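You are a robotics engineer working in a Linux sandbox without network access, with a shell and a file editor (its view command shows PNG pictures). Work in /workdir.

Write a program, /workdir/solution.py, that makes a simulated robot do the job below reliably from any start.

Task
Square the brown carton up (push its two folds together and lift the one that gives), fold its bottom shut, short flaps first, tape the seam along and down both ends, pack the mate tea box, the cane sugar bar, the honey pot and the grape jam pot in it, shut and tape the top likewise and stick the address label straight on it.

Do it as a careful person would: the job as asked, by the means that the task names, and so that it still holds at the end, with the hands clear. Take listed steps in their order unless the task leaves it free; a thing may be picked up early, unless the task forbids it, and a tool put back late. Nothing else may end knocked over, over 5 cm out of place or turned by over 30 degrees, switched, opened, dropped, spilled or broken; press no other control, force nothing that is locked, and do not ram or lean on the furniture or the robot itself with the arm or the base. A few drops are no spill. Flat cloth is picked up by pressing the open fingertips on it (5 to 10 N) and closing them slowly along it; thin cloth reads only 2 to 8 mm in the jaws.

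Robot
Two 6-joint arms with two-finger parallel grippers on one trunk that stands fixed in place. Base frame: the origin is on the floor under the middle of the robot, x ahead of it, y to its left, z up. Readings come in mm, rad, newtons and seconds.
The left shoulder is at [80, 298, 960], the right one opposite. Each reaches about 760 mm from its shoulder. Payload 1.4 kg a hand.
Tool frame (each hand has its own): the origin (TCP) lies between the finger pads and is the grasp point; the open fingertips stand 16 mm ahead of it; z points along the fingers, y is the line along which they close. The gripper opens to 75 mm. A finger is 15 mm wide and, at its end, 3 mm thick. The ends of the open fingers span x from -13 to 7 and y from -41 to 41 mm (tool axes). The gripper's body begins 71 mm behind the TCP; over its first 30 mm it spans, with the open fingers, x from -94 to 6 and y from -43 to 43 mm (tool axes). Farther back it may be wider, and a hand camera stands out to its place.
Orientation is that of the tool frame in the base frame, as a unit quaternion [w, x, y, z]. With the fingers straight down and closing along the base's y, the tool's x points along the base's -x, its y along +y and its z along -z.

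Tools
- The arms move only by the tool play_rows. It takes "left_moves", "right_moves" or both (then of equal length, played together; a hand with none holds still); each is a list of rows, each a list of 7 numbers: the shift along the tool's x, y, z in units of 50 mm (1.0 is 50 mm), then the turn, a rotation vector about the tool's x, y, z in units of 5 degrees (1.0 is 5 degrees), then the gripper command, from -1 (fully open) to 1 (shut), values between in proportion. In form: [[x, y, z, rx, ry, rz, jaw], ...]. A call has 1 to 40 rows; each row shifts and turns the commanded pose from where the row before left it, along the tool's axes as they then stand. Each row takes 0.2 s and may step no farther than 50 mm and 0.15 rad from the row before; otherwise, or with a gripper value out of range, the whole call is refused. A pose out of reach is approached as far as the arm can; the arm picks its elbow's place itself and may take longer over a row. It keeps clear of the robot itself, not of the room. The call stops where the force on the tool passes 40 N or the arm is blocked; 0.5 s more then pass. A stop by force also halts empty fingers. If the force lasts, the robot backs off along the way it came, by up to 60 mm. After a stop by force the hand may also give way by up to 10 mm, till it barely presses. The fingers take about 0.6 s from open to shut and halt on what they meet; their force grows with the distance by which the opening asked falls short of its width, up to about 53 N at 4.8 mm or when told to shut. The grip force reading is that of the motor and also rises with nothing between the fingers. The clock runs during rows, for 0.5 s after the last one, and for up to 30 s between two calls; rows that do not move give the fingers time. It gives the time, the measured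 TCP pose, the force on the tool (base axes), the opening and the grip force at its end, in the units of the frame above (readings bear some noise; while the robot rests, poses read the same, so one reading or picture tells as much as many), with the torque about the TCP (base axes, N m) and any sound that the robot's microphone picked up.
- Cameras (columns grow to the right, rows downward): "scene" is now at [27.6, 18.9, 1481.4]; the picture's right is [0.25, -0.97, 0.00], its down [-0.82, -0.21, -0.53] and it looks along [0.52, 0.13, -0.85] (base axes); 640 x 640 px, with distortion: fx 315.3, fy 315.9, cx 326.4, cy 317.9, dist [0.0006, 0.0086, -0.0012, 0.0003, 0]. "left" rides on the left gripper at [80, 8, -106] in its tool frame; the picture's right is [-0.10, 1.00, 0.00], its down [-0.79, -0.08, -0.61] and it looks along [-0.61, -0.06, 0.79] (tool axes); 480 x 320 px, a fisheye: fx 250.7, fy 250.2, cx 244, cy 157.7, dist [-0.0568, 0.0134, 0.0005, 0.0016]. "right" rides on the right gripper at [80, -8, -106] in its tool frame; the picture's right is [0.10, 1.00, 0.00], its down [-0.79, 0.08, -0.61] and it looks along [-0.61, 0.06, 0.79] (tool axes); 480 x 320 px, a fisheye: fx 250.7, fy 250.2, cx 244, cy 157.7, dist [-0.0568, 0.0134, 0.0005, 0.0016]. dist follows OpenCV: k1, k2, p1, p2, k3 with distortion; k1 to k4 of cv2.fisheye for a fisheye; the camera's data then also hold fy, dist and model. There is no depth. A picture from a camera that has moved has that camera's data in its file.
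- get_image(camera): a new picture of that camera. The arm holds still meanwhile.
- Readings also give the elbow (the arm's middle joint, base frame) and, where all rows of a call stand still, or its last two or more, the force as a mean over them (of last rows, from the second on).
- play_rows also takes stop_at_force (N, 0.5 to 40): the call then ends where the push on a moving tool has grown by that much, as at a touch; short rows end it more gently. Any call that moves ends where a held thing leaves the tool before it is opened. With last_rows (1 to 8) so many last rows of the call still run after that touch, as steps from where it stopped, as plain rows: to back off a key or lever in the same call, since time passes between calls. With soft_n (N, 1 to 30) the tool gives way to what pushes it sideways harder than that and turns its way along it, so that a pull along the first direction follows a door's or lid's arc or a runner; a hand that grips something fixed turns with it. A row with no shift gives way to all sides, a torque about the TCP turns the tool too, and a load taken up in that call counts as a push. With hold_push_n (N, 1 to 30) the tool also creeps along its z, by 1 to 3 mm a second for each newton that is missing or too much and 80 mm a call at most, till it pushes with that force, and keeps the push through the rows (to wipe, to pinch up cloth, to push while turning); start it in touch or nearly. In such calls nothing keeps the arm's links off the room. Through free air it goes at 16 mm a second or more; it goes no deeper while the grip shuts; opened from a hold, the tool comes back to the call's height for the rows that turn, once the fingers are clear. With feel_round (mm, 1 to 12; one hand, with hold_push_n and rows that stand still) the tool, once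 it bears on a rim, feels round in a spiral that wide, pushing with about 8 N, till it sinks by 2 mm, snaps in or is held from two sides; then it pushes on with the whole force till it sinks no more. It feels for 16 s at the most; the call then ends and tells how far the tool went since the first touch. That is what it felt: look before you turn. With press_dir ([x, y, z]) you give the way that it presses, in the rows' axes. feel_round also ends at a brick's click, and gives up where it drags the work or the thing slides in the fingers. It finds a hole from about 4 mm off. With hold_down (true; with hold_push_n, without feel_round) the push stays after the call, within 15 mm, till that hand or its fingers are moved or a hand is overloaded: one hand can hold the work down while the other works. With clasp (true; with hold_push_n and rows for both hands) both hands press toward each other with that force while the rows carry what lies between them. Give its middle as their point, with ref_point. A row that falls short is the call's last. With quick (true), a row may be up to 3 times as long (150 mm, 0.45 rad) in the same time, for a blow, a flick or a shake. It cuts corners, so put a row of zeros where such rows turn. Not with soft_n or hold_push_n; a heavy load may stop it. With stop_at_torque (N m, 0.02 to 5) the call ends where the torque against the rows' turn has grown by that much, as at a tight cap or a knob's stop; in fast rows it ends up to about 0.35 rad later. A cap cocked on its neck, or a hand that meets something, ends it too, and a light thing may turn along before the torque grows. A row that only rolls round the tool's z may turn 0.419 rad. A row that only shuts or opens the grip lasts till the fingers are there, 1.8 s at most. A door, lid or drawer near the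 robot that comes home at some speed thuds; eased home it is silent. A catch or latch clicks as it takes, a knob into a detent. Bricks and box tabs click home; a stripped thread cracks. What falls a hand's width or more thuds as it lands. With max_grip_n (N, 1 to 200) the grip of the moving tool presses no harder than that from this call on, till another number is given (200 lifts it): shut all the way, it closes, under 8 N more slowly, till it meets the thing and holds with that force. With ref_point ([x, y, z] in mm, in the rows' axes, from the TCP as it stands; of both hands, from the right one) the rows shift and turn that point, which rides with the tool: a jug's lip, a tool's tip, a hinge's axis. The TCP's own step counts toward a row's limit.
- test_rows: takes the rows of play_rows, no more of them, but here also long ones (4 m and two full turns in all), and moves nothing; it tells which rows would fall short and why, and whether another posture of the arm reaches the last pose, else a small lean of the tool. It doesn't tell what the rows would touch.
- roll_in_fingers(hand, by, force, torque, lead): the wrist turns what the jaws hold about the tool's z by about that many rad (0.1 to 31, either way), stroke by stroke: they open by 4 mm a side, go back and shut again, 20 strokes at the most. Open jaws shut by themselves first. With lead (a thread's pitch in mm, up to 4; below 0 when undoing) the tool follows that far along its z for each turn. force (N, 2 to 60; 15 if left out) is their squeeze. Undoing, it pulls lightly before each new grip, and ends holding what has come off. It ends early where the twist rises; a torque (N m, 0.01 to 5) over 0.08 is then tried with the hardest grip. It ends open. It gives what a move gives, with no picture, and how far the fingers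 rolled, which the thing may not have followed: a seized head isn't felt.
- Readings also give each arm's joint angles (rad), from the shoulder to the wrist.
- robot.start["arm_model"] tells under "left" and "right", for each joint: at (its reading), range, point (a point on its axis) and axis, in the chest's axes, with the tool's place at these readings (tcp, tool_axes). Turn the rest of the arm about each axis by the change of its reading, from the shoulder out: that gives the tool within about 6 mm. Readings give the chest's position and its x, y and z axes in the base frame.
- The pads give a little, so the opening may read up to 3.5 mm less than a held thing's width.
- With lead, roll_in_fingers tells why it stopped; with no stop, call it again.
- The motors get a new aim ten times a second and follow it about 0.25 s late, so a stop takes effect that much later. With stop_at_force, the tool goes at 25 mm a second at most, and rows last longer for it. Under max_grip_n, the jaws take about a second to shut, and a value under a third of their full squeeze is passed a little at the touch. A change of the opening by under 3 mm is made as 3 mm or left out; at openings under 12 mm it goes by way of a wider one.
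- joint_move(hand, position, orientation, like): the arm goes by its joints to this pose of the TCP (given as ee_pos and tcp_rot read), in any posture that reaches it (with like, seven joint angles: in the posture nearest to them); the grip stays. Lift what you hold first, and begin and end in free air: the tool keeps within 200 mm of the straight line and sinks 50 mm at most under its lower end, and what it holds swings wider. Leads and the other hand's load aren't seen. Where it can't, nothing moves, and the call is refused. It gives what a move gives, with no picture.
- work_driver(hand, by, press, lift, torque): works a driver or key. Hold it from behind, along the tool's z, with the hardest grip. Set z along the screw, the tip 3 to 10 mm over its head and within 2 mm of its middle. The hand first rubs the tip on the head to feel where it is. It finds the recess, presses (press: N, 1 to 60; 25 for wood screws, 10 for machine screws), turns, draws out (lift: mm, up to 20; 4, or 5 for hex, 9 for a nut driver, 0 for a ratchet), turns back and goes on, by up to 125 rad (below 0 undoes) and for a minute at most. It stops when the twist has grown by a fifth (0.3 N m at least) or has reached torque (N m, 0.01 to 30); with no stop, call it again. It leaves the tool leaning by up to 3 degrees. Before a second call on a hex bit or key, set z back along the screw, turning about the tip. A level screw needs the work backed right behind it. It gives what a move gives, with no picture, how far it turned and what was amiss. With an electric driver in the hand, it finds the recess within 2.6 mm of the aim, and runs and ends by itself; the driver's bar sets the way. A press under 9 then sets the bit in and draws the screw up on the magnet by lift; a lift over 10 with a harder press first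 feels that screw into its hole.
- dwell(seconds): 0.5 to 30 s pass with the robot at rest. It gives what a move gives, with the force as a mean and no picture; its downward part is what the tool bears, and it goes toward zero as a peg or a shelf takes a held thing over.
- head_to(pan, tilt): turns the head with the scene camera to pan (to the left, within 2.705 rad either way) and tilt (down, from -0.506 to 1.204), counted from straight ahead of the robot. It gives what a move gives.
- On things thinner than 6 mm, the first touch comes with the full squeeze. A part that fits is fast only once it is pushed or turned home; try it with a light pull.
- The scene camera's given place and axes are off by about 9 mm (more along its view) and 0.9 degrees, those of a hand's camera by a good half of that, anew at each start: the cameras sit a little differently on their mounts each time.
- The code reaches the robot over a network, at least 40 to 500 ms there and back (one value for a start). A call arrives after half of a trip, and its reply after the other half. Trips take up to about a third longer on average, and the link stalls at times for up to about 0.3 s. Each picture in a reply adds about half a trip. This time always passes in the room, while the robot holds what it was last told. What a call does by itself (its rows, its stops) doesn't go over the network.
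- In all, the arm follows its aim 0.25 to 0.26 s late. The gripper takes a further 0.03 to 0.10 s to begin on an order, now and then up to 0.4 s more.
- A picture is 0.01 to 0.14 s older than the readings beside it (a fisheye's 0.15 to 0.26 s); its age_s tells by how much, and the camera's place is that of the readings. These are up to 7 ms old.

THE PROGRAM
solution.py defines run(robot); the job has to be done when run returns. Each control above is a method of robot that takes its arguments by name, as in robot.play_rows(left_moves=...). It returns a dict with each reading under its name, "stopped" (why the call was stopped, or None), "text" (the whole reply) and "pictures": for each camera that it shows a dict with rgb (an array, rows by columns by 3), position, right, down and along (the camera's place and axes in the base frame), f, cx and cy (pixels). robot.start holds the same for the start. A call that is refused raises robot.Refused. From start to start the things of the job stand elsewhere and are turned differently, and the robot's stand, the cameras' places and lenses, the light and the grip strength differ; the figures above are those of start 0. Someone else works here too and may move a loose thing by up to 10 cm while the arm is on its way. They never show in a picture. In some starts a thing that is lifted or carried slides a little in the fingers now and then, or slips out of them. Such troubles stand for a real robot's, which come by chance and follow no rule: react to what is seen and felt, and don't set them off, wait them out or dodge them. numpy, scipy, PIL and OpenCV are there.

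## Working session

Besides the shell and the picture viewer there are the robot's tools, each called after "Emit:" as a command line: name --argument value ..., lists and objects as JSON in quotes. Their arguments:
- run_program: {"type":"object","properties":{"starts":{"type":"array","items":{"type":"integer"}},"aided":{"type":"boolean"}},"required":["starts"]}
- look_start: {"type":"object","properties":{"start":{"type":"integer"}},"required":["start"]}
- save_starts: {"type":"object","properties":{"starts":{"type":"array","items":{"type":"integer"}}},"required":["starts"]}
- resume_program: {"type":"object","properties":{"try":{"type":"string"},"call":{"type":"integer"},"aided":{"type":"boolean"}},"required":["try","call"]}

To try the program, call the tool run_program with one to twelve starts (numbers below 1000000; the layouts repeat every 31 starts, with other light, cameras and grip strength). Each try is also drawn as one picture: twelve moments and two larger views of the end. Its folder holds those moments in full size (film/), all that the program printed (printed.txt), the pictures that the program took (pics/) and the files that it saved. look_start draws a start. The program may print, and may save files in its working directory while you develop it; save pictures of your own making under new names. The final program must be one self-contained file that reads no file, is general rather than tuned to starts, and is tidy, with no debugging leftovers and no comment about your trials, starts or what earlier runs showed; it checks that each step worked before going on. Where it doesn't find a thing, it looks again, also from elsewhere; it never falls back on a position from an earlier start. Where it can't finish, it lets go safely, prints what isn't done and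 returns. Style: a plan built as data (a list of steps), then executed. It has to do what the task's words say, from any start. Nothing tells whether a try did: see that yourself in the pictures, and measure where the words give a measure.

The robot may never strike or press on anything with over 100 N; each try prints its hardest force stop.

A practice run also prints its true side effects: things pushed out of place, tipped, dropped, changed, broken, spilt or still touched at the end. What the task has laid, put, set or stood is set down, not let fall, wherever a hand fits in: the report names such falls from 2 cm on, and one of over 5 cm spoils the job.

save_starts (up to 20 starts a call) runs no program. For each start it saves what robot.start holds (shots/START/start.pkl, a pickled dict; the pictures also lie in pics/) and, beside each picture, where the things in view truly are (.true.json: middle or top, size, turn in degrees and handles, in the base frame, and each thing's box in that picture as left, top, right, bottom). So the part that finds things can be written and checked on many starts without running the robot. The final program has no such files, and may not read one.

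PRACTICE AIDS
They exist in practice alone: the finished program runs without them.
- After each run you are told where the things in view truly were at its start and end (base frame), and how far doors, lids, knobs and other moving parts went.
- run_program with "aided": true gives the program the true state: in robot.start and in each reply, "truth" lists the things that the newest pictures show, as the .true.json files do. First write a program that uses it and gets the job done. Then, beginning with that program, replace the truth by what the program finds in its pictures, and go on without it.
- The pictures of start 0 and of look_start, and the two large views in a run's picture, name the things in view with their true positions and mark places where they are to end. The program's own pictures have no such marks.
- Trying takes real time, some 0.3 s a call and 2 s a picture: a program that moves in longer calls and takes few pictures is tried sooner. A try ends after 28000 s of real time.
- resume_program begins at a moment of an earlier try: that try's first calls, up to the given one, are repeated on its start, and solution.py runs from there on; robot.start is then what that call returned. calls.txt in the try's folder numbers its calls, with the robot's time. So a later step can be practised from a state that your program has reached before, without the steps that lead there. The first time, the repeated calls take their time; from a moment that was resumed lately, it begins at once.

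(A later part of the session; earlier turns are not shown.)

```bash
cd /workdir; cat src/70_job.py
```

```text
# ---------------------------------------------------------------- the job


class Job:
    """The steps of the job. Each looks at how things stand, does what is missing and checks it."""

    def __init__(self, arms, eyes):
        self.arms, self.eyes = arms, eyes
        self.poses, self.carton = {}, None

    def around(self, *skip):
        return Bench({name: pose for name, pose in self.poses.items() if name not in skip}, *self.table)

    def everything(self, *skip):
        return FLOOR + self.around(*skip) + (self.carton.boxes() if self.carton else [])

    def park(self):
        for hand in sorted(HANDS, key=lambda hand: -self.arms.tip(hand)[2]):
            self.arms.park(hand, self.everything())

    def look_at_carton(self, expected=None):
        self.carton = expected or self.carton
        self.park()
        self.carton = self.eyes.carton(self.carton)
        return self.carton

    def find_all(self, view):
        found = {name: look.find(view, *WORK_AREA) for name, look in LOOKS.items()}
        log("found", *["%s %.2f" % (name, shown) for name, (_, shown) in found.items()])
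        poses = {name: pose for name, (pose, _) in found.items()}
        x, y, yaw = poses["flat"] = right_way_round(view, poses["flat"])
        self.poses = {name: pose for name, pose in poses.items() if name != "flat"} | {"leaflet": find_leaflet(view)}
        self.table = find_table(view)
        self.carton = lying(vec(x, y, 0) - heading(yaw) * WIDTH / 2, yaw, 2)
        return poses

    def survey(self):
        arms, eyes = self.arms, self.eyes
        for hand in HANDS:
            arms.park(hand, UNKNOWN_ROOM)
        arms.call("head_to", **HEAD)
        views = [eyes.raw("scene")]
        poses = self.find_all(views[0])
        for hand in HANDS:
            for posture in SURVEY_POSTURES[hand]:
                arms.travel(hand, vec(*posture) * DEG, self.everything())
                views.append(eyes.raw(hand))
            arms.park(hand, self.everything())
        log("calibrated", eyes.calibrate(views, {name: poses[name] for name in LANDMARKS}))
        self.find_all(eyes.look())

    def pinch(self, *hands):
        self.arms.grip(0, *hands)
        if min(map(self.arms.opening, hands)) < 1:
            raise Trouble("the fingers missed the flap")

    def shift_flat(self):
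        """Pushes the flat carton about until both hands can get at its folds."""
        arms = self.arms
        for _ in range(6):
            if squaring_paths(self.carton, self.around())[0] < 5:
                break
            path, states = sound(nudging_plan(self.carton, self.around()), "shift the flat carton")
            hand = path.hand
            arms.begin({hand: path.q[0]}, self.everything(), 0)
            arms.play({hand: backed(hand, path.q[1], Z * 12)}, 12)
            arms.settle({hand: backed(hand, path.q[1], Z * 12)}, 2.5)
            arms.play({hand: [loaded(hand, backed(hand, q, -Z * 5), -Z * 2) for q in path.q[1:-1]]}, 10)
            note("nudged", cs(states[-1]))
            arms.play({hand: path.q[-1]}, 12)
            self.look_at_carton(states[-1])

    def square_up(self):
        arms, flat, things = self.arms, self.carton, self.around()
        paths, states = sound(squaring_paths(flat, things), "square the carton up")
        stopper, lifter = "left", "right"

        def squeezing(step, force):
            carton = states[step]
            diagonal = unit(carton.axes @ (X * LENGTH + heading(carton.corner) * WIDTH))
            down = Z * (2 + force / 4)
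            return {stopper: loaded(stopper, paths[stopper].q[step], diagonal * vec(force, force, 0) - down),
                    lifter: loaded(lifter, paths[lifter].q[step] + trim * (step < 3), -diagonal * force)}

        def span():
            return norm(arms.tip(stopper) - arms.tip(lifter))

        def gives(force):
            before = span()
            arms.play(squeezing(3, force), 10)
            log("squeeze", force, before.round(1), span().round(1), arms.tip(lifter)[2].round())
            return before - span() > 3.5

        arms.begin({hand: path.q[0] for hand, path in paths.items()}, self.everything(), 0)
        arms.play({hand: loaded(hand, backed(hand, path.q[1], -Z * 8 * (hand == lifter)), -Z * 2) for hand, path in paths.items()}, 12)
        log("table", arms.tip(lifter)[2].round(1))
        ready = paths[lifter].q[1]
        trim = backed(lifter, ready, Z * (arms.tip(lifter) + 7 - place_of(lifter, ready))) - ready
        arms.play({lifter: ready + trim}, 8)
        for force in (1.5, 6):
            arms.play(squeezing(2, force), 7)
        if span() < LENGTH + WIDTH * np.cos(flat.corner * DEG) - 14:
            raise Trouble("a finger slid over the fold")
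        arms.play(squeezing(3, 7), 7)
        note("lifted")
        opened = flat.corner > 8 or any(map(gives, range(9, 28, 2)))
        rest = [squeezing(step, force) for step, force in enumerate((6, 5, 4, 4, 4, 1, 0, 0), 4)]
        for both in rest if opened else (squeezing(3, 3), squeezing(2, 0), squeezing(1, 0)):
            arms.play(both, 9)
        along = flat.axes[:, 0]
        note("left alone")
        arms.shift({stopper: Z * 70 - along * 20, lifter: Z * 70 + along * 15})
        if self.look_at_carton(states[-1]).corner < 35:
            raise Trouble("the carton fell flat again")

    def carry(self, path, states):
        """Follows a path that ends with one posture for each state of the carton and one for leaving it."""
        arms, hand = self.arms, path.hand
        arms.begin({hand: path.q[0]}, self.everything(), max(48, path.opening))
        arms.play({hand: path.q[1:-len(states)]}, 10)
        note("on")
        self.pinch(hand)
        note("pinched")
        for q in path.q[-len(states):-2]:
            arms.play({hand: loaded(hand, q, Z * 1.3)}, 14)
        note("carried")
        arms.play({hand: loaded(hand, path.q[-2], -Z)}, 6)
        note("down")
        arms.relax(hand)
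        arms.grip(40, hand)
        arms.play({hand: path.q[-1]}, 12)
        self.look_at_carton(states[-1])

    def stand_bottom_up(self):
        self.carry(*sound(standing_plan(self.carton, self.around()), "stand the carton up"))
        if self.carton.axes[2, 2] < 0.95:
            raise Trouble("the carton does not stand")

    def reshape(self, paths, states):
        arms = self.arms
        arms.begin({hand: paths[hand].q[0] for hand in HANDS}, self.everything(), 44)
        arms.play({hand: paths[hand].q[1] for hand in HANDS}, 12)
        self.pinch(*HANDS)
        for step in range(1, len(states)):
            arms.play({hand: paths[hand].q[step + 1] for hand in HANDS}, 12)
        arms.relax(*HANDS)
        arms.grip(40, *HANDS)
        arms.play({hand: paths[hand].q[-1] for hand in HANDS}, 12)
        self.look_at_carton(states[-1])

    def true_up(self):
        """Card springs back, so the corners are bent well past square before the carton is left square."""
        tube, things = self.carton, self.around()

        def through(place, swing):
            bent = place.but(corner=152, axes=rot_z(swing) @ goal.axes)
            return shaping_paths([tube] + slid(tube, bent) + slid(bent, goal.but(corner=86)), things)

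        goal = self.closing_place()
        plans = (through(place, swing) for place in (goal, tube) for swing in (-40, -55, -25))
        self.reshape(*sound(cheapest(plans, 4), "true the carton up"))

    def closing_place(self):
        places = closing_places(self.around(), 90 * (max(self.carton.lower) > 80))
        return sound(cheapest(((self.awkwardness(place), place) for place in places), 4, 12), "fold the flaps")[0]

    def awkwardness(self, place):
        """How hard it is at this place to fold the flaps, and to pack the goods that are still to go in."""
        things = self.around()
        packing = [packing_path(name, vec(480, 380 * SIDE[hand], 0), place, [])[0]
                   for name, hand in (("tea", "left"), ("honey", "right")) if name in self.poses and max(place.lower) > 80]
        return max([long_flap_paths(place, FLOOR + things)[0], *packing]) + things.crowding(place, 25, 55)

    def fold_short_flaps(self):
        arms, carton = self.arms, self.carton
        paths, = sound(short_flap_paths(carton, FLOOR + self.around()), "fold the short flaps")
        arms.begin({hand: paths[hand].q[0] for hand in HANDS}, self.everything(), 44)
        arms.play({hand: paths[hand].pushing[1:-3] for hand in HANDS}, 10)
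        note("short")
        arms.play({hand: paths[hand].q[-3:] for hand in HANDS}, 12)
        if min(self.look_at_carton(carton.folded({0: 78, 1: 78})).upper[:2]) < 60:
            raise Trouble("a short flap stands open")

    def fold_long_flaps(self):
        arms, carton = self.arms, self.carton
        bridge, turn, push = sound(long_flap_paths(carton, FLOOR + self.around()), "fold the long flaps")
        away = carton.wall(3)[1]

        def turning(step, force=vec(0, 0, -6)):
            return loaded("left", turn.q[step + 1], force)

        arms.begin({"left": turn.q[0]}, self.everything(), 44)
        arms.play({"left": turn.q[1]}, 12)
        self.pinch("left")
        arms.travel("right", bridge.q[0], self.everything(), 10)
        arms.play({"right": [bridge.q[1]] + [loaded("right", q, -Z * 4, vec(-45, 0, -30)) for q in bridge.q[2:4]]}, 10)
        note("bridge")
        arms.play({"left": [turning(step) for step in range(4)]}, 8)
        note("42")
        arms.play({"right": bridge.q[4]}, 12)
        arms.play({"left": turning(4)}, 8)
        note("50")
        self.carton = carton.folded({0: 90, 1: 90, 2: 50})
        arms.travel("right", push.q[0], self.everything(), 0)
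        arms.play({"right": push.q[1]}, 10)
        pushes = [loaded("right", q, -carton.flap(3, max(0, angle - 15 * (angle < 80)))[2] * force)
                  for q, (angle, _, force) in zip(push.q, SECOND_FLAP)]
        holds = [turning(4, away * 0.6 * force * np.cos(angle * DEG) - Z * 6) for angle, _, force in SECOND_FLAP]
        arms.play({"right": pushes[2:], "left": holds[2:]}, 8)
        arms.play({"left": [turning(5, -Z * 3), turning(6, -Z * 3)]}, 8)
        note("68")
        arms.play({"left": [turn.q[6], turn.q[5], turn.q[4]]}, 8)
        arms.play({"right": [push.q[7], push.q[6], backed("right", push.q[5], Z * 20), backed("right", push.q[5], Z * 70)]}, 10)
        arms.relax("left")
        arms.grip(26, "left")
        arms.shift({"left": carton.flap(2, 42)[1] * 15 - arms.pose("left")[1][:, 2] * 40 + Z * 15})
        if min(self.look_at_carton(carton.folded({0: 87, 1: 87, 2: 40, 3: 48})).upper[2:]) < 25:
            raise Trouble("a long flap stands open")

    def slide_to(self, goal, flaps):
        self.carry(*sound(carrying_path(self.carton, goal, self.around(), flaps, 0), "slide the carton"))

    def turn_for_taping(self):
        self.slide_to(*sound(taping_place(self.carton, self.around()), "tape the carton"), [2, 3])

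    def take_gun(self, grip):
        arms = self.arms
        self.locate("gun")
        path = gun_path(grip, self.poses["gun"], self.everything("gun"))
        arms.begin({"right": path.q[0]}, self.everything(), 56)
        arms.play({"right": path.q[1:]}, 12)
        arms.settle({"right": path.q[-1]}, 2.5)
        arms.grip(0, "right")
        log("gun", arms.opening("right"), arms.tip("right", grip.at) - level_gun(self.poses["gun"])[0])
        if not 17 < arms.opening("right") < 27:
            raise Trouble("the fingers missed the tape gun")
        arms.load["right"] = grip
        del self.poses["gun"]
        arms.play({"right": path.q[1::-1]}, 12)

    def lay_gun(self, pose):
        arms = self.arms
        path = gun_path(arms.load["right"], pose, self.everything())
        arms.begin({"right": path.q[0]}, self.everything())
        arms.play({"right": [path.q[1], backed("right", path.q[2], -Z * 2)]}, 8)
        point, axes = arms.tip("right", arms.load["right"].at), arms.pose("right")[1] @ arms.load["right"].axes.T
        self.poses["gun"], arms.load["right"] = vec(*(point + axes @ HUB)[:2], bearing(axes[:, 0])), None
        arms.play({"right": path.q[2]}, 6)
        arms.relax("right")
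        arms.grip(56, "right")
        arms.play({"right": path.q[1::-1]}, 15)

    def turn_gun(self):
        self.gun_home = self.poses["gun"]
        pose, = sound(regrip_pose(self.gun_home, self.everything("gun")[1:]), "turn the tape gun")
        self.take_gun(CARRYING_GRIP)
        self.lay_gun(pose)
        self.gun_ready = pose

    def ready_gun(self):
        self.take_gun(TAPING_GRIP)

    def tape(self):
        arms, carton, grip = self.arms, self.carton, TAPING_GRIP
        stroke, across, beside = sound(taping_paths(carton, FLOOR + self.around()), "tape the seam")
        pitches, along = stroke.pitches, carton.axes[:, 0]

        def roller():
            return (arms.tip("right", grip.at) - carton.centre) @ carton.axes

        def holding(q, force, against=0):
            inward = unit((carton.centre - place_of("left", q)) * vec(1, 1, 0))
            return loaded("left", q, (inward / 5 - Z) * force - along * against)

        def roll(x, z, pitch, push=vec(0, 0, 0), hold=None):
            """Moves the roller while the left hand holds the carton against its push; gives its place and what was heard."""
            q = inverse("right", carton.place(x, 0, z), gun_axes(carton, pitch) @ grip.axes, grip.at)[0]
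            paths = {"right": loaded("right", q, carton.axes @ push, grip.at)}
            arms.play(paths if hold is None else paths | {"left": holding(hold, 15, push[0])}, 7)
            log("#%d" % SPY.n, "roll", (round(x), round(z), round(pitch)), roller().round(), (arms.push("right", grip.at) @ carton.axes).round(), arms.reply.get("heard", ""))
            if norm(roller() - vec(x, 0, z)) > 20:
                raise Trouble("the roller left its track")
            return roller()[0], roller()[2], arms.reply.get("heard", "")

        arms.begin({"left": across.q[0]}, self.everything(), FULL_OPENING)
        arms.play({"left": across.q[1]}, 12)
        for q, opening, force in zip(across.q[2:], (58, 44), (8, 15)):
            arms.asked["left"] = opening
            arms.play({"left": holding(q, force)}, 8)
        note("held")
        self.carton, hold = carton.folded(dict.fromkeys(range(4), 90)), across.q[3]
        arms.travel("right", stroke.q[0], self.everything())
        arms.play({"right": stroke.q[1]}, 12)
        x, _, _ = roll(END + ROLLER - 4, TOP - TAIL, pitches[2], -X / 2)
        for force in (3, 6):
            x, _, _ = roll(x, TOP - TAIL, pitches[2], -X * force, hold)
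        sounds = ""
        for z in np.linspace(TOP - TAIL, TOP - 10, 4)[1:]:
            x, _, heard = roll(x, z, pitches[2], Z - X * 6, hold)
            sounds += heard
        note("up")
        if "rip" not in sounds:
            raise Trouble("the tape did not take hold")
        edge = x - 5
        roll(x, TOP + 3, pitches[3], -X * 2, hold)
        roll(edge, TOP + ROLLER + 4, pitches[3] - 3, -X, hold)
        roll(edge - 16, TOP + ROLLER - 2, pitches[4], -X - Z, hold)
        _, z, _ = roll(edge - 18, TOP + ROLLER - 4, pitches[4], -X / 2 - Z * 2.5, hold)
        for x in (edge - 20, 75, 52, 30):
            _, z, _ = roll(x, z, pitches[5], -Z * 6 - X, hold)
        arms.relax("left")
        arms.shift({"left": Z * 60 - along * 40})
        arms.park("left", self.everything())
        note("left off")
        for x in (0, -35, -70):
            _, z, _ = roll(x, z, np.interp(x, (-END + 10, -40, 40), pitches[7:4:-1]), -Z * 5 - X)
        arms.travel("left", beside.q[0], self.everything(), 0)
        hold = beside.q[1]
        arms.play({"left": [hold, holding(hold, 6)]}, 8)
        _, z, _ = roll(-END + 14, z, pitches[7], -Z * 5 - X, hold)
        note("beside")
        roll(-END - 4, z + 2, pitches[8], -X - Z, hold)
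        roll(-END - ROLLER - 6, z - 4, pitches[8], -X, hold)
        x, _, _ = roll(-END - ROLLER + 2, TOP - 16, pitches[9], -Z, hold)
        for z, force in zip(np.linspace(TOP - 16, TOP - TAIL, 4), (4, 6, 6, 6)):
            x, _, _ = roll(x, z, pitches[9], X * force - Z, hold)
        note("down")
        for pitch in np.arange(pitches[9] + 8, pitches[10] + 17, 6):
            x, _, heard = roll(x, TOP - TAIL, pitch, X * 6 - Z, hold)
            if "snap" in heard:
                break
        else:
            raise Trouble("the tape was not cut")
        roll(x - 14, TOP - TAIL, pitch, hold=hold)
        arms.relax(*HANDS)
        arms.shift({"left": Z * 50, "right": Z * 15 - along * 25})
        arms.travel("right", stroke.q[-1], self.everything())

    def upend(self):
        arms = self.arms
        paths, states = sound(upending_plan(self.carton, self.around()), "turn the carton over")
        walls, trim = facing_flaps(states[-1], 1), dict.fromkeys(HANDS, vec(0, 0, 0))

        pads = {hand: TIP + Y * FULL_OPENING / 2 * np.sign(forward(hand, paths[hand].q[2])[1][:, 1] @ states[0].wall(walls[hand])[1])
                for hand in HANDS}

        def clasp(step, force, lift):
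            """Soft wrists buckle under a hard squeeze, so it is light and the hands are kept opposite each other."""
            goals = {hand: paths[hand].q[step + 2] for hand in HANDS}
            normals = {hand: states[step].wall(walls[hand])[1] for hand in HANDS}
            arms.play({hand: loaded(hand, backed(hand, q, trim[hand]), Z * lift - normals[hand] * force, pads[hand])
                       for hand, q in goals.items()}, 10)
            for hand, q in goals.items():
                miss = place_of(hand, q) - arms.tip(hand)
                trim[hand] = trim[hand] + (miss - normals[hand] * (miss @ normals[hand])) * 0.4 * (lift > 0)
            rel("clasp %d %s %s" % (step, *[(arms.tip(h) - place_of(h, q)).round() for h, q in goals.items()]))
            if norm(arms.tip("left", pads["left"]) - arms.tip("right", pads["right"])) < WIDTH - 10:
                raise Trouble("the carton slipped from between the hands")

        arms.begin({hand: paths[hand].q[0] for hand in HANDS}, self.everything(), FULL_OPENING)
        arms.play({hand: paths[hand].q[1] for hand in HANDS}, 12)
        arms.settle({hand: paths[hand].q[1] for hand in HANDS}, 2.5)
        last = len(states) - 1
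        for stage in [(0, 1, 0), (0, 5.5, 0)] + [(step, 5.5, 0.65 * (step < 7)) for step in range(1, last)] + [(last, 5.5, -1), (last, 0, 0)]:
            clasp(*stage)
        arms.play({hand: paths[hand].q[-2:] for hand in HANDS}, 12)
        self.look_at_carton(states[-1])

    def turn_over(self):
        self.carton = self.carton.folded(dict.fromkeys(range(4), 90)).half_round(0)
        self.upend()
        self.carry(*sound(righting_plan(self.carton, self.around()), "set the carton on its bottom"))
        self.carton = self.carton.facing()

    def put_gun_aside(self):
        self.lay_gun(self.gun_ready)

    def put_gun_back(self):
        self.take_gun(CARRYING_GRIP)
        self.lay_gun(self.gun_home)

    def ready_for_flaps(self):
        self.carton = self.carton.facing()
        if self.awkwardness(self.carton) > 4.5:
            self.slide_to(self.closing_place(), [2, 3])

    def stick_label(self):
        arms, shut = self.arms, self.carton
        self.locate("label")
        pose = self.poses["label"]
        path, = sound(label_path(pose, shut, FLOOR + self.around("label") + solids("label", pose)[:1]), "stick the label on")
        hand, (peeling, sticking) = path.hand, np.split(path.q, [len(PEELING)])
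        arms.begin({hand: peeling[0]}, self.everything(), 24)
        for q in peeling[1:3]:
            arms.play({hand: q}, 10)
            arms.settle({hand: q})
        arms.grip(0, hand)
        arms.play({hand: peeling[3:]}, 8)
        arms.load[hand] = HeldLabel()
        arms.travel(hand, sticking[0], self.everything(), pace=25)
        arms.load[hand] = None
        for q in sticking[1:6]:
            arms.play({hand: q}, 8)
            arms.settle({hand: q})
            lab()
        arms.grip(10, hand)
        arms.play({hand: sticking[6:]}, 6)

    def smooth_label(self):
        arms = self.arms
        self.park()
        lab()
        pose = vec(*self.carton.place(0, LABEL_ASIDE)[:2], bearing(self.carton.axes[:, 0]))
        path, = sound(wiping_path(pose, self.carton, FLOOR + self.around()), "smooth the label down")
        hand = path.hand
        arms.begin({hand: path.q[0]}, self.everything(), 0)
        for above, first, last, off in path.q.reshape(-1, 4, 6):
            arms.play({hand: [above, first]}, 10)
            arms.play({hand: [loaded(hand, q, -Z * 3) for q in (first, last)]}, 10)
            rel("wiped")
            arms.play({hand: off}, 10)
        arms.shift({hand: Z * 40})
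        self.park()
        lab()

    def locate(self, name):
        """Looks for a thing on the table anew; one that the carton hides is taken to be where it was."""
        self.park()
        view = self.eyes.look()
        view.tones[cv2.dilate(silhouette(view, self.carton.boxes()), np.ones((7, 7))) > 0] = np.nan
        pose, shown = LOOKS[name].find(view, *WORK_AREA)
        log("locate", name, pose.round(1), round(shown, 2), perr(name, pose, tru(SPY.T)[name]).round(1) if SPY.T else "")
        if shown > 0.3:
            self.poses[name] = pose

    def confirm(self, name, hand):
        pose, shown = LOOKS[name].confirm(self.eyes.look(hand), self.poses[name])
        log("glance", name, pose.round(1), round(shown, 2), perr(name, pose, tru(SPY.T)[name]).round(1) if SPY.T else "")
        if shown < 0.4:
            raise Trouble(f"the {name} is not where it was")
        self.poses[name] = pose

    def move_goods(self, name, plan):
        """Takes one of the goods and sets it down as the plan for its pose has it."""
        arms, width = self.arms, GOODS[name][1]

        def check_hold():
            log("hold", arms.opening(hand))
            if not width - 8 < arms.opening(hand) < width + 5:
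                raise Trouble(f"the {name} is not in the hand")

        self.locate(name)
        path, *_ = sound(plan(self.poses[name]), "move the " + name)
        arms.begin({path.hand: path.q[0]}, self.everything(), FULL_OPENING)
        self.confirm(name, path.hand)
        path, held, pose = sound(plan(self.poses[name]), "move the " + name)
        hand = path.hand
        arms.begin({hand: path.q[1]}, self.everything(), FULL_OPENING)
        arms.settle({hand: path.q[1]}, 2.5)
        arms.play({hand: path.q[2]}, 12)
        arms.settle({hand: path.q[2]}, 2.5)
        arms.grip(0, hand, max_grip_n=25)
        arms.grip(0, hand)
        check_hold()
        del self.poses[name]
        arms.load[hand] = held
        arms.play({hand: path.q[3]}, 15)
        check_hold()
        arms.travel(hand, path.q[4], self.everything(), pace=30)
        check_hold()
        for part in (path.q[5:7], path.q[7:8], path.q[8:]):
            arms.play({hand: part}, 12)
            arms.settle({hand: part[-1]}, 2.5)
            rel("down %s" % (arms.tip(hand) - place_of(hand, part[-1])).round())
        arms.load[hand] = None
        arms.play({hand: backed(hand, path.q[-1], -Z * 7)}, 6)
        rel("set")
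        arms.grip(width + 12, hand, max_grip_n=200)
        arms.play({hand: path.q[:3:-1]}, 15)
        return pose

    def clear_away(self):
        """Moves the goods that are in the way of the work, or that could not be packed from where they stand."""
        reserved = [WORKING_ROOM] + squaring_room(self.carton, self.around(*GOODS))
        place = closing_places(self.around(*GOODS), 90)[0]

        def badly_placed(name):
            middle = vec(*self.poses[name][:2], TABLE)
            return (min(box.distance(middle) for box in reserved) < GOODS[name][0] / 2 - 10
                    or packing_path(name, self.poses[name], place, self.around(name))[0] > 6)

        for name in [*GOODS] * 2:
            def plan(pose):
                return parking_plan(name, pose, self.around(name), reserved, place)

            if badly_placed(name) and plan(self.poses[name])[0] <= 20:
                self.poses[name] = self.move_goods(name, plan)

    def pack(self, name):
        self.carton = self.carton.facing()
        self.locate(name)
        if packing_path(name, self.poses[name], self.carton, self.around(name))[0] > 8:
            self.poses[name] = self.move_goods(name, lambda pose: parking_plan(name, pose, self.around(name), [WORKING_ROOM], self.carton))
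        self.move_goods(name, lambda pose: packing_path(name, pose, self.carton, self.around(name)))
        self.look_at_carton()
        packed(name)
```

```bash
cd /workdir; cat src/60_plans.py src/62_gun_plans.py
```

```text
# ---------------------------------------------------------------- ways of handling the carton

FLOOR = [Box((750, 0, TABLE - 40), (940, 1500, 80), work=TIPS)]
UNKNOWN_ROOM = [Box((750, 0, TABLE), (940, 1500, 160)), Box((900, 0, 870), (440, 1000, 280))]


def effort(paths):
    return sum(path.strain + path.cost for path in paths)


def easiest(paths):
    return min(((effort([path]), path) for path in paths), key=lambda plan: plan[0])


def tight(gap, roomy=25):
    """The strain of a carried thing that passes another at this distance."""
    return strain(90, gap, roomy)


def hands_for(first, second):
    """Which of two places each hand takes: the left one takes that which lies farther to the left."""
    return dict(zip(HANDS, (0, 1) if first[1] > second[1] else (1, 0)))


def pinch_station(carton, index, obstacles, tilts, places, away=0, skip=(), ways=(0.5,)):
    """The station of a hand that pinches an upper flap, or that stands `away` from it, ready to slide on."""
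    tilt, roll, place, way = grid(tilts, (0, 180), places, ways)
    hinge, along, normal = carton.flap(index, carton.upper[index])
    edge = np.cross(normal, along)
    axes = np.column_stack([edge, normal, along]) @ pointing(0, tilt, 0, roll)
    return (hinge + along * 50 + edge * place[:, None] + unit(along - (along + axes[:, :, 2]) * way[:, None]) * away, axes,
            obstacles + carton.boxes(skip=skip), abs(tilt) / 200 + abs(place) / 200)


def pinch_stations(cartons, index, obstacles, tilts, places, ways=(0.5,)):
    """Stations for a hand that slides on to an upper flap, holds it through these states and slides off it."""
    return [pinch_station(carton, index, obstacles, tilts, places, away, ways=ways)
            for carton, away in [(cartons[0], 52)] + [(carton, 0) for carton in cartons] + [(cartons[-1], 52)]]


def nudging_path(states, spot, inward, obstacles):
    """The shut fingertips come down beside the flat carton and push its edge through these states."""
    tilt, lean, roll = grid(range(-15, 46, 15), range(-45, 46, 15), range(0, 360, 90))
    stations = []
    for carton, gap, high in [(states[0], 12, 80), (states[0], 12, 0), *[(state, 0, 0) for state in states], (states[-1], 12, 40)]:
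        push = carton.axes @ inward
        axes, point = pointing(bearing(push), tilt, lean, roll), vec(*carton.place(*spot)[:2], TABLE + 2 + high) - push * gap
        stations.append((touching(point, -push, axes), axes, FLOOR + obstacles + carton.boxes(work=range(12), by=FINGERS),
                         abs(tilt - 10) / 40 + abs(lean) / 60))
    return *easiest(Path(hand, stations, rigid=True, roomy=12) for hand in HANDS), states


def nudging_plan(flat, things):
    """The push that brings the flat carton nearest to a place with room for the hands at both folds."""
    def poorness(carton):
        beside = carton.place(np.outer((-1, 1), (205, 240, 290)), vec(20, 60, 110))
        room = min((thing.distance(beside) - vec(20, 40, 55)).min() for thing in things)
        return (np.maximum(0, 1 - room / 30) ** 2 * 3 + things.crowding(carton, 25, 90)
                + (wrap(bearing(carton.axes[:, 0]) + 82) / 25) ** 2 + (norm(carton.centre[:2] - vec(480, -20)) / 120) ** 2)

    pushes = [(vec(x, 0, 126 * side), -Z * side) for x in (-160, -120, -80, 0, 80, 120, 160) for side in (1, -1)]
    pushes += [(vec(186 * side, 0, z), -X * side) for z in (-100, -35, 0, 35, 100) for side in (1, -1)]
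    options, least = [], min(10, flat.room(things) - 2)
    for spot, inward in pushes:
        states = nudged(flat, spot, inward)
        for count, state in enumerate(states[1:], 2):
            if state.room(things) < least:
                break
            options.append((poorness(state), states[:count], spot, inward))
    options.sort(key=lambda option: option[0])
    return cheapest((nudging_path(*option[1:], things) for option in options), 5, 40)


SQUARING = (2, 2, 2, 24, 45, 62, 76, 90, 106, 85, 65, 50)


def squaring_paths(flat, obstacles):
    """The left hand stops the first fold while the right one lifts the second and pushes it over."""
    along, yaw = flat.axes[:, 0], bearing(flat.axes[:, 0])
    front = flat.wall(3)[0] - along * 8
    states = [lying(front, yaw, corner) for corner in np.maximum(SQUARING, flat.corner)]
    lean, roll, more = grid(range(-45, 46, 15), (90, 270), (-20, -10, 0, 10))
    dislike = abs(lean) / 100 + abs(more) / 20
    options = []
    for offset in (0, -30, 30):
        stations = {hand: [] for hand in HANDS}
        for step, carton in enumerate(states):
            gap, high = {0: (20, 75), 1: (20, 0), len(states) - 1: (22, 12)}.get(step, (0, 0))
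            aside, lower = carton.axes[:, 2] * offset + Z * high, 14 * min(1, carton.corner / 90) ** 2
            first = front - along * (LENGTH / 2 + 3 + 1.5 * high * (step > 0)) + aside
            second = carton.wall(0)[0] + carton.axes @ heading(carton.corner) * (WIDTH / 2 - lower) + aside + Z
            second += along * (gap + max(0, lower * np.cos(carton.corner * DEG)))
            panels = lying(front, yaw, min(carton.corner, 85)).boxes(work=range(12), by=FINGERS)
            stations["left"].append((first, pointing(yaw, 34 + more, lean, roll), FLOOR + obstacles + panels, dislike))
            stations["right"].append((second, pointing(yaw + 180, 30 - carton.corner / 12 + more, lean, roll),
                                      FLOOR + obstacles + carton.boxes(work=range(12), by=FINGERS), dislike))
        paths = {"left": Path("left", stations["left"], roomy=14, rigid=True)}
        paths["right"] = Path("right", [(point, axes, near + [paths["left"].balls(2)], dislike)
                                        for point, axes, near, dislike in stations["right"]], roomy=14)
        options.append((effort(paths.values()) + abs(offset) / 100, paths))
    return *min(options, key=lambda option: option[0]), states


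def carrying_path(tube, goal, obstacles, flaps, above):
    """One hand pinches one of these flaps and carries the carton to its goal."""
    states = carried(tube, goal.but(corner=tube.corner), above)
    options = []
    for index in flaps:
        places = range(-90, 91, 30) if index > 1 else (-50, -25, 0, 25, 50)
        stations = pinch_stations(states, index, FLOOR + obstacles, range(-90, 91, 10), places, (0.45, 0.95))
        options += [Path(hand, stations, 36, rigid=True, roomy=14) for hand in HANDS]
    cost, path = easiest(options)
    return cost + tight(min(carton.room(obstacles) for carton in states[2:]) + 3), path, states


def facing_flaps(carton, pair):
    """The short (0) or long (1) flap that each hand works on."""
    return {hand: 2 * pair + k for hand, k in hands_for(carton.wall(2 * pair)[0], carton.wall(2 * pair + 1)[0]).items()}


def shaping_paths(states, obstacles):
    """Each hand pinches a short flap, and together they take the carton through these states."""
    flaps = facing_flaps(states[-1], 0)
    stations = {hand: pinch_stations(states, flaps[hand], FLOOR + obstacles, range(-60, 61, 15), (-48, -24, 0, 24, 48))
                for hand in HANDS}
    paths = pair_paths(stations, opening=36, rigid=True, roomy=16)
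    return effort(paths.values()) + tight(min(carton.room(obstacles) for carton in states[1:]) + 3), paths, states


def clasping_paths(first, goal, obstacles):
    """Both hands press the pad of one finger on a long wall near its end, and swing the carton on to its end."""
    spot = vec(87 * goal.axes[2, 0], 0, -16)
    states, stations = tumbled(first, goal, spot, 68), {}
    slant, swing, roll, part = grid((40, 47, 54), range(-90, 1, 10), (90, 270), (0.7, 0.85, 1))
    stops = [(first, 35), (first, 12)] + [(state, 0) for state in states] + [(goal, 12), (goal, 35)]
    for hand, index in facing_flaps(goal, 1).items():
        stations[hand] = []
        for carton, gap in stops:
            middle, normal, _ = carton.wall(index)
            turn = crosswise(carton) * (swing + part * min(np.arccos(min(1, -carton.axes[2, 2])) / DEG, 68))[:, None]
            axes = from_rotvec(turn * DEG) @ pointing(bearing(-normal), slant, 0, roll)
            inward = axes[:, :, 1] * -np.sign(axes[:, :, 1] @ normal)[:, None]
            point = middle + carton.axes @ spot + normal * (CARD / 2 + gap) + inward * FULL_OPENING / 2
            stations[hand].append((point, axes, FLOOR + obstacles + carton.boxes(work=[index], by=8), abs(slant - 50) / 30 + (1 - part) * 3))
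    paths = pair_paths(stations, opening=FULL_OPENING, rigid=True, roomy=14, stride=50)
    return effort(paths.values()) + tight(min(carton.room(obstacles) for carton in states[1:]) + 3), paths, states


def quarter_turned(carton, x, y, yaw):
    """The carton at this place after a quarter turn that takes its upper side away from the robot."""
    across = crosswise(carton)
    return carton.but(centre=vec(x, y, 0), axes=rot_z(yaw + 90 - bearing(across)) @ from_rotvec(across * 90 * DEG) @ carton.axes).rested()


def upending_plan(carton, things):
    x, y, _ = carton.centre
    goals = [quarter_turned(carton, *place) for place in zip(*grid((x, x + 15, x + 30), (y, y - 30), (-25, -12, 0)))]
    goals.sort(key=lambda goal: things.crowding(goal, 50, 110) + norm((goal.centre - carton.centre)[:2]) / 100
               + norm(crosswise(goal) - heading(78)))
    return cheapest((clasping_paths(carton, goal, things) for goal in goals), 3, 12)


def righting_path(first, goal, obstacles):
    """One hand pinches the uppermost flap of the carton that stands on its end, and rolls it on to its bottom."""
    index = int(first.axes[2, 0] < 0)
    states = tumbled(first, goal, (first.flap(index, 0)[0] - first.centre) @ first.axes, 36)
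    states = [state.folded({index: np.interp(state.axes[2, 2], (0, 0.6, 0.9), (0, -20, 0))}) for state in states]
    stations = pinch_stations(states, index, FLOOR + obstacles, range(-90, 91, 10), (-50, -25, 0, 25, 50), (0.45, 0.95))
    cost, path = easiest(Path(hand, stations, 36, rigid=True, roomy=14) for hand in HANDS)
    return cost + tight(min(carton.room(obstacles) for carton in states[1:]) + 3), path, states


def righting_plan(carton, things):
    goals = [quarter_turned(carton, *place) for place in zip(*grid(range(440, 541, 20), range(-100, 61, 20), range(-75, -24, 10)))]
    goals.sort(key=lambda goal: things.crowding(goal, 50, 85) + norm((goal.centre - carton.centre)[:2]) / 200
               + crosswise(goal)[1] / 2)
    return cheapest((righting_path(carton, goal, things) for goal in goals), 3, 40)


def slid(first, last):
    """The states of the standing carton as it slides from one place to another."""
    yaw, swing = bearing(first.axes[:, 0]), wrap(bearing(last.axes[:, 0]) - bearing(first.axes[:, 0]), 180)
    steps = int(max(abs(swing) / 18, norm(last.centre - first.centre) / 60, abs(last.corner - first.corner) / 22)) + 2
    return [first.but(centre=first.centre + (last.centre - first.centre) * vec(part, part, 0), axes=rot_z(yaw + swing * part),
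                      corner=first.corner + (last.corner - first.corner) * part) for part in np.linspace(0, 1, steps)[1:]]


def short_flap_paths(carton, obstacles):
    """Both hands push the short flaps in, each with the pad of its outer finger, as far as the goods let them."""
    flaps, stations, deepest = facing_flaps(carton, 0), {}, 135 if max(carton.lower) < 80 else 124
    first = min(carton.upper[:2])
    stops = [(first, 100, 14), (first, 58, 12), *[(angle, 58, 2) for angle in np.linspace(first + 15, deepest, 9)],
             (90, 58, 2), (55, 58, 12), (55, 58, 50)]
    tilt, lean, roll = grid(range(-30, 41, 10), range(-30, 31, 10), (90, 270))
    for hand, index in flaps.items():
        inward = -carton.wall(index)[1]
        axes = pointing(bearing(inward), tilt, lean, roll)
        aside = axes[:, :, 1] * np.sign(axes[:, :, 1] @ inward)[:, None] * 22 + carton.wall(3)[1] * 22
        stations[hand] = []
        for angle, out, gap in stops:
            now = carton.folded({0: angle, 1: angle})
            hinge, along, normal = now.flap(index, angle)
            stations[hand].append((hinge + along * out + normal * gap + aside, axes, obstacles + now.boxes(skip=[4 + index]),
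                                   (lean / 20) ** 2 * 0.2 + ((tilt - angle / 4) / 20) ** 2 * 0.3))
    paths = pair_paths(stations, opening=44, roomy=25)
    for hand, path in paths.items():
        path.pushing = np.array([loaded(hand, q, -carton.flap(flaps[hand], angle)[2] * (1.5 + angle / 55) * (gap < 5))
                                 for q, (angle, _, gap) in zip(path.q, stops)])
    return effort(paths.values()), paths


FIRST_FLAP = (0, 0, 15, 30, 42, 50, 60, 68)
SECOND_FLAP = ((0, 30, 0), (0, 8, 0), (3, 0, 4), (12, 0, 7), (25, 0, 7), (40, 0, 6), (55, 0, 6), (70, 0, 6), (85, 0, 6),
               (92, 0, 7))


def long_flap_paths(carton, obstacles):
    """One hand turns the first long flap while the other keeps both short ones down and then pushes the second."""
    turner, helper, first, second = "left", "right", 2, 3
    away, level = carton.wall(second)[1], carton.folded({0: 90, 1: 90})
    lean, swing = grid((0, -8, -16), (-10, 0, 10))
    axes = pointing(bearing(-carton.axes[:, 0]) + swing, 46, lean, 180)
    point = carton.place(-63, -swing, HEIGHT / 2 - 10)
    bridge = Path(helper, [(point + away * aside + Z * high, axes, obstacles, abs(lean + 8) / 30 + abs(swing) / 15)
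                           for aside, high in ((0, 110), (0, 35), (0, 0), (20, 0), (30, 110))], 10, rigid=True)
    stations = []
    for step, angle in enumerate(FIRST_FLAP, -1):
        near = [bridge.balls(3)] if step < 4 else []
        near += [level.folded({second: a}).boxes()[4 + second] for a in (20, 40, 60, 80)] * (step == 4)
        now = level.folded({first: angle, second: 90 * (step > 4)})
        stations.append(pinch_station(now, first, obstacles + near, range(50, 81, 5), (-95, -85), 52 * (step < 0), [4 + first]))
    turn = Path(turner, stations, 6, rigid=True, roomy=10)
    tilt, lean, roll, place = grid((30, 45, 60), range(-45, 46, 15), range(0, 360, 45), range(-60, 61, 30))
    axes, stations = pointing(bearing(-away), tilt, lean, roll), []
    for angle, gap, _ in SECOND_FLAP:
        now = level.folded({first: 50, second: angle})
        hinge, along, normal = now.flap(second, angle)
        point = hinge + along * 62 + normal * (2 + gap) + carton.axes[:, 0] * place[:, None]
        stations.append((touching(point, normal, axes), axes, obstacles + [turn.balls(5)] + now.boxes(work=[4 + second]),
                         (lean / 30) ** 2 * 0.2 + ((tilt - 45) / 20) ** 2 * 0.3 + abs(place) / 200))
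    push = Path(helper, stations, 0, rigid=True, roomy=10)
    return effort([bridge, turn, push]), bridge, turn, push


def cheapest(options, good, tries=99):
    """The first plan that costs no more than `good`, else the best of those tried."""
    best = None
    for _, plan in zip(range(tries), options):
        best = plan if best is None or plan[0] < best[0] else best
        if best[0] <= good:
            break
    return best


def sound(plan, what):
    if plan[0] > 20:
        raise Trouble(f"there is no room or reach to {what}")
    return plan[1:]


def closing_places(things, lower):
    """Places where the flaps can be folded, the best first; `lower` is the angle of the flaps that the carton stands on."""
    places = [standing(x, y, yaw, lower=[lower] * 4) for x, y, yaw in
              zip(*grid(range(430, 506, 15), range(-75, 46, 20), (-68, -76) if lower else (-64, -72)))]
    return sorted(places, key=lambda place: things.crowding(place, 50, 70) + norm(place.centre[:2] - vec(450, -15)) / 60
                  + place.axes[0, 0] * bool(lower))


def standing_path(tube, goal, obstacles, slope):
    """One hand scoops the lying tube's upper flap up till it lines up with the fingers, pinches it and stands the tube up."""
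    def edge(carton):
        hinge, along, _ = carton.flap(2, 0)
        return hinge + along * FLAP

    lifted = pitched(tube, slope)
    states = carried(lifted, goal.but(corner=tube.corner))
    stations = pinch_stations(states, 2, FLOOR + obstacles, range(-70, 71, 10), range(-60, 61, 30))
    scoop = []
    for (point, axes, _, dislike), part, above in zip(stations[:1] + stations[1:2] * 3, (0, 0, 0, 0.4), (14, 14, 26, 26)):
        now = pitched(tube, slope * part)
        scoop.append((point + edge(now) - edge(lifted) + lifted.axes[:, 1] * above, axes,
                      FLOOR + obstacles + now.boxes(skip=[6]), dislike))
    cost, path = easiest(Path(hand, scoop + stations[1:], 56, rigid=True, roomy=14) for hand in HANDS)
    return cost + slope / 20 + tight(min(carton.room(obstacles) for carton in states[2:]) + 3), path, states


def standing_plan(tube, things):
    """Stands the lying tube bottom up, if possible where its flaps can be folded."""
    goals = closing_places(things, 0)[:8:4]
    goals += [goals[0].but(axes=rot_z(bearing(tube.axes[:, 0])))]
    return cheapest((standing_path(tube, goal, things, slope) for goal in goals for slope in (20, 30, 40)), 3.5)
# ---------------------------------------------------------------- ways of handling the tape gun
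# The gun's frame has its origin in the roller, x away from the handle and y toward the roll.

ROLLER, HUB = 12.0, vec(-104, 65, 0)
GUN_BALLS = np.array([(*(HUB + heading(angle) * 30 + Z * side), 24) for angle in range(0, 360, 60) for side in (-6, 6)]
                     + [(x, 34.5, 0, 16) for x in range(-274, -169, 25)] + [(-45, 28, z, 10) for z in (-14, 14)])
END = LENGTH / 2 + CARD / 2
TOP = HEIGHT / 2 + CARD
TAIL = 48.0


class GunGrip:
    """How the right hand holds the gun: the hand's axes in the gun's frame, and the gun's parts in the hand's."""

    weight = 4.6

    def __init__(self, along, tilt, roll):
        self.tip, self.axes = vec(along, 34.5, -16), pointing(0, tilt, 0, roll)
        self.at, self.centre = self.in_hand(vec(0, 0, 0)), self.in_hand(vec(-120, 55, 0))
        self.balls = np.column_stack([self.in_hand(GUN_BALLS[:, :3]), GUN_BALLS[:, 3]])

    def in_hand(self, points):
        return (points - self.tip) @ self.axes + TIP


GUN_GRIPS = CARRYING_GRIP, TAPING_GRIP = GunGrip(-194, 15, 0), GunGrip(-181, 10, 180)


def level_gun(pose, high=0):
    """The roller's place and the gun's axes as it lies at a pose on the table, or hangs above it."""
    return vec(*pose[:2], TABLE + 29 + high) - rot_z(pose[2]) @ HUB, rot_z(pose[2])


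def gun_path(grip, pose, obstacles):
    """The right hand's path down to the lying gun."""
    stops = [level_gun(pose, high) for high in (65, 30, 0)]
    return Path("right", [(point, axes @ grip.axes, obstacles, 0) for point, axes in stops], 50, grip.at, roomy=10)


def regrip_pose(home, obstacles):
    """A pose near the gun's own at which the hand can take it both ways round."""
    def crowding(pose):
        point, axes = level_gun(pose)
        room = min((thing.distance(point + GUN_BALLS[:, :3] @ axes.T) - GUN_BALLS[:, 3]).min() for thing in obstacles)
        reach = min(inverse("right", point, axes @ grip.axes, grip.at)[1] for grip in GUN_GRIPS)
        return strain(reach, room, 40) + norm(pose - home) / 150 + abs(pose[1] + 500) / 60

    poses = sorted(np.column_stack(grid(range(480, 621, 20), range(-520, -299, 20), range(20, 71, 10))), key=crowding)
    return cheapest(((effort([gun_path(grip, pose, obstacles) for grip in GUN_GRIPS]) + crowding(pose), pose)
                     for pose in poses), 1.5, 30)


def gun_axes(carton, pitch):
    """The gun upright over the seam, its roller lower than its handle by `pitch`."""
    return rot_z(bearing(carton.axes[:, 0])) @ rot_y(pitch) @ rot_x(90)


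STROKE = ((END + 55, TOP + 45, 80), (END + 45, TOP - TAIL, 86), (END + ROLLER, TOP - TAIL, 86), (END + ROLLER, TOP, 86),
          (END - 10, TOP + ROLLER, 80), (40, TOP + ROLLER, 80), (-40, TOP + ROLLER, 50), (-END + 10, TOP + ROLLER, 38),
          (-END - 2 * ROLLER, TOP, 35), (-END - ROLLER, TOP - TAIL, 35), (-END - ROLLER, TOP - TAIL, 65),
          (-END - 40, TOP + 40, 55))


def taping_paths(carton, obstacles):
    """The gun's stroke, the left hand's hold across the seam at its start, and its hold beside it at its end."""
    shut, grip = carton.folded(dict.fromkeys(range(4), 90)), TAPING_GRIP
    near, more = obstacles + shut.boxes(work=range(4, 8)), vec(-8, -4, 0, 4, 8)
    stroke = Path("right", [(shut.place(x, 0, z), gun_axes(shut, pitch + more) @ grip.axes, near, abs(more) / 10)
                            for x, z, pitch in STROKE], 22, grip.at, grip.balls, stride=50, roomy=10)
    stroke.pitches = [pitch + more[pick] for (_, _, pitch), pick in zip(STROKE, stroke.picks)]
    tilt, roll = grid((10, 20, 30, 40), (0, 180))
    axes, clear = pointing(bearing(shut.axes[:, 0]), tilt, 0, roll), [stroke.balls(step) for step in range(6)]
    gap = FLAP / 2 * (np.sin(carton.upper[3] * DEG) - np.sin(carton.upper[2] * DEG))
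    across = Path("left", [(shut.place(-78, gap * part, TOP + high), axes, near + clear, abs(tilt - 30) / 30)
                           for high, part in ((90, 1), (45, 1), (20, 0.3), (2, 0))], FULL_OPENING, rigid=True, roomy=30)
    tilt, lean, roll, place = grid(range(0, 46, 15), range(-45, 1, 15), range(-135, 181, 45), range(-30, 71, 25))
    axes, clear = pointing(bearing(shut.axes[:, 0]), tilt, lean, roll), [stroke.balls(step) for step in range(7, 11)]
    beside = Path("left", [(shut.place(place, 50, TOP + high), axes, near + clear, abs(lean) / 100 + tilt / 150)
                           for high in (45, 2)], 0, rigid=True, roomy=35)
    return effort([stroke, across, beside]), stroke, across, beside


def taping_place(carton, things):
    """The place near this one where the shut carton is taped most easily."""
    places = [carton.but(centre=vec(x, y, carton.centre[2]), axes=rot_z(bearing(vec(x, y, 0) - arm_base("left")) + turn))
              for x, y, turn in zip(*grid(range(450, 531, 20), range(-70, 31, 25), (6, 11)))]
    places.sort(key=lambda place: things.crowding(place, 60, 95) + norm(place.centre - carton.centre) / 150)
    return cheapest(((taping_paths(place, FLOOR + things)[0] + tight(place.room(things)), place) for place in places), 4, 14)
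```

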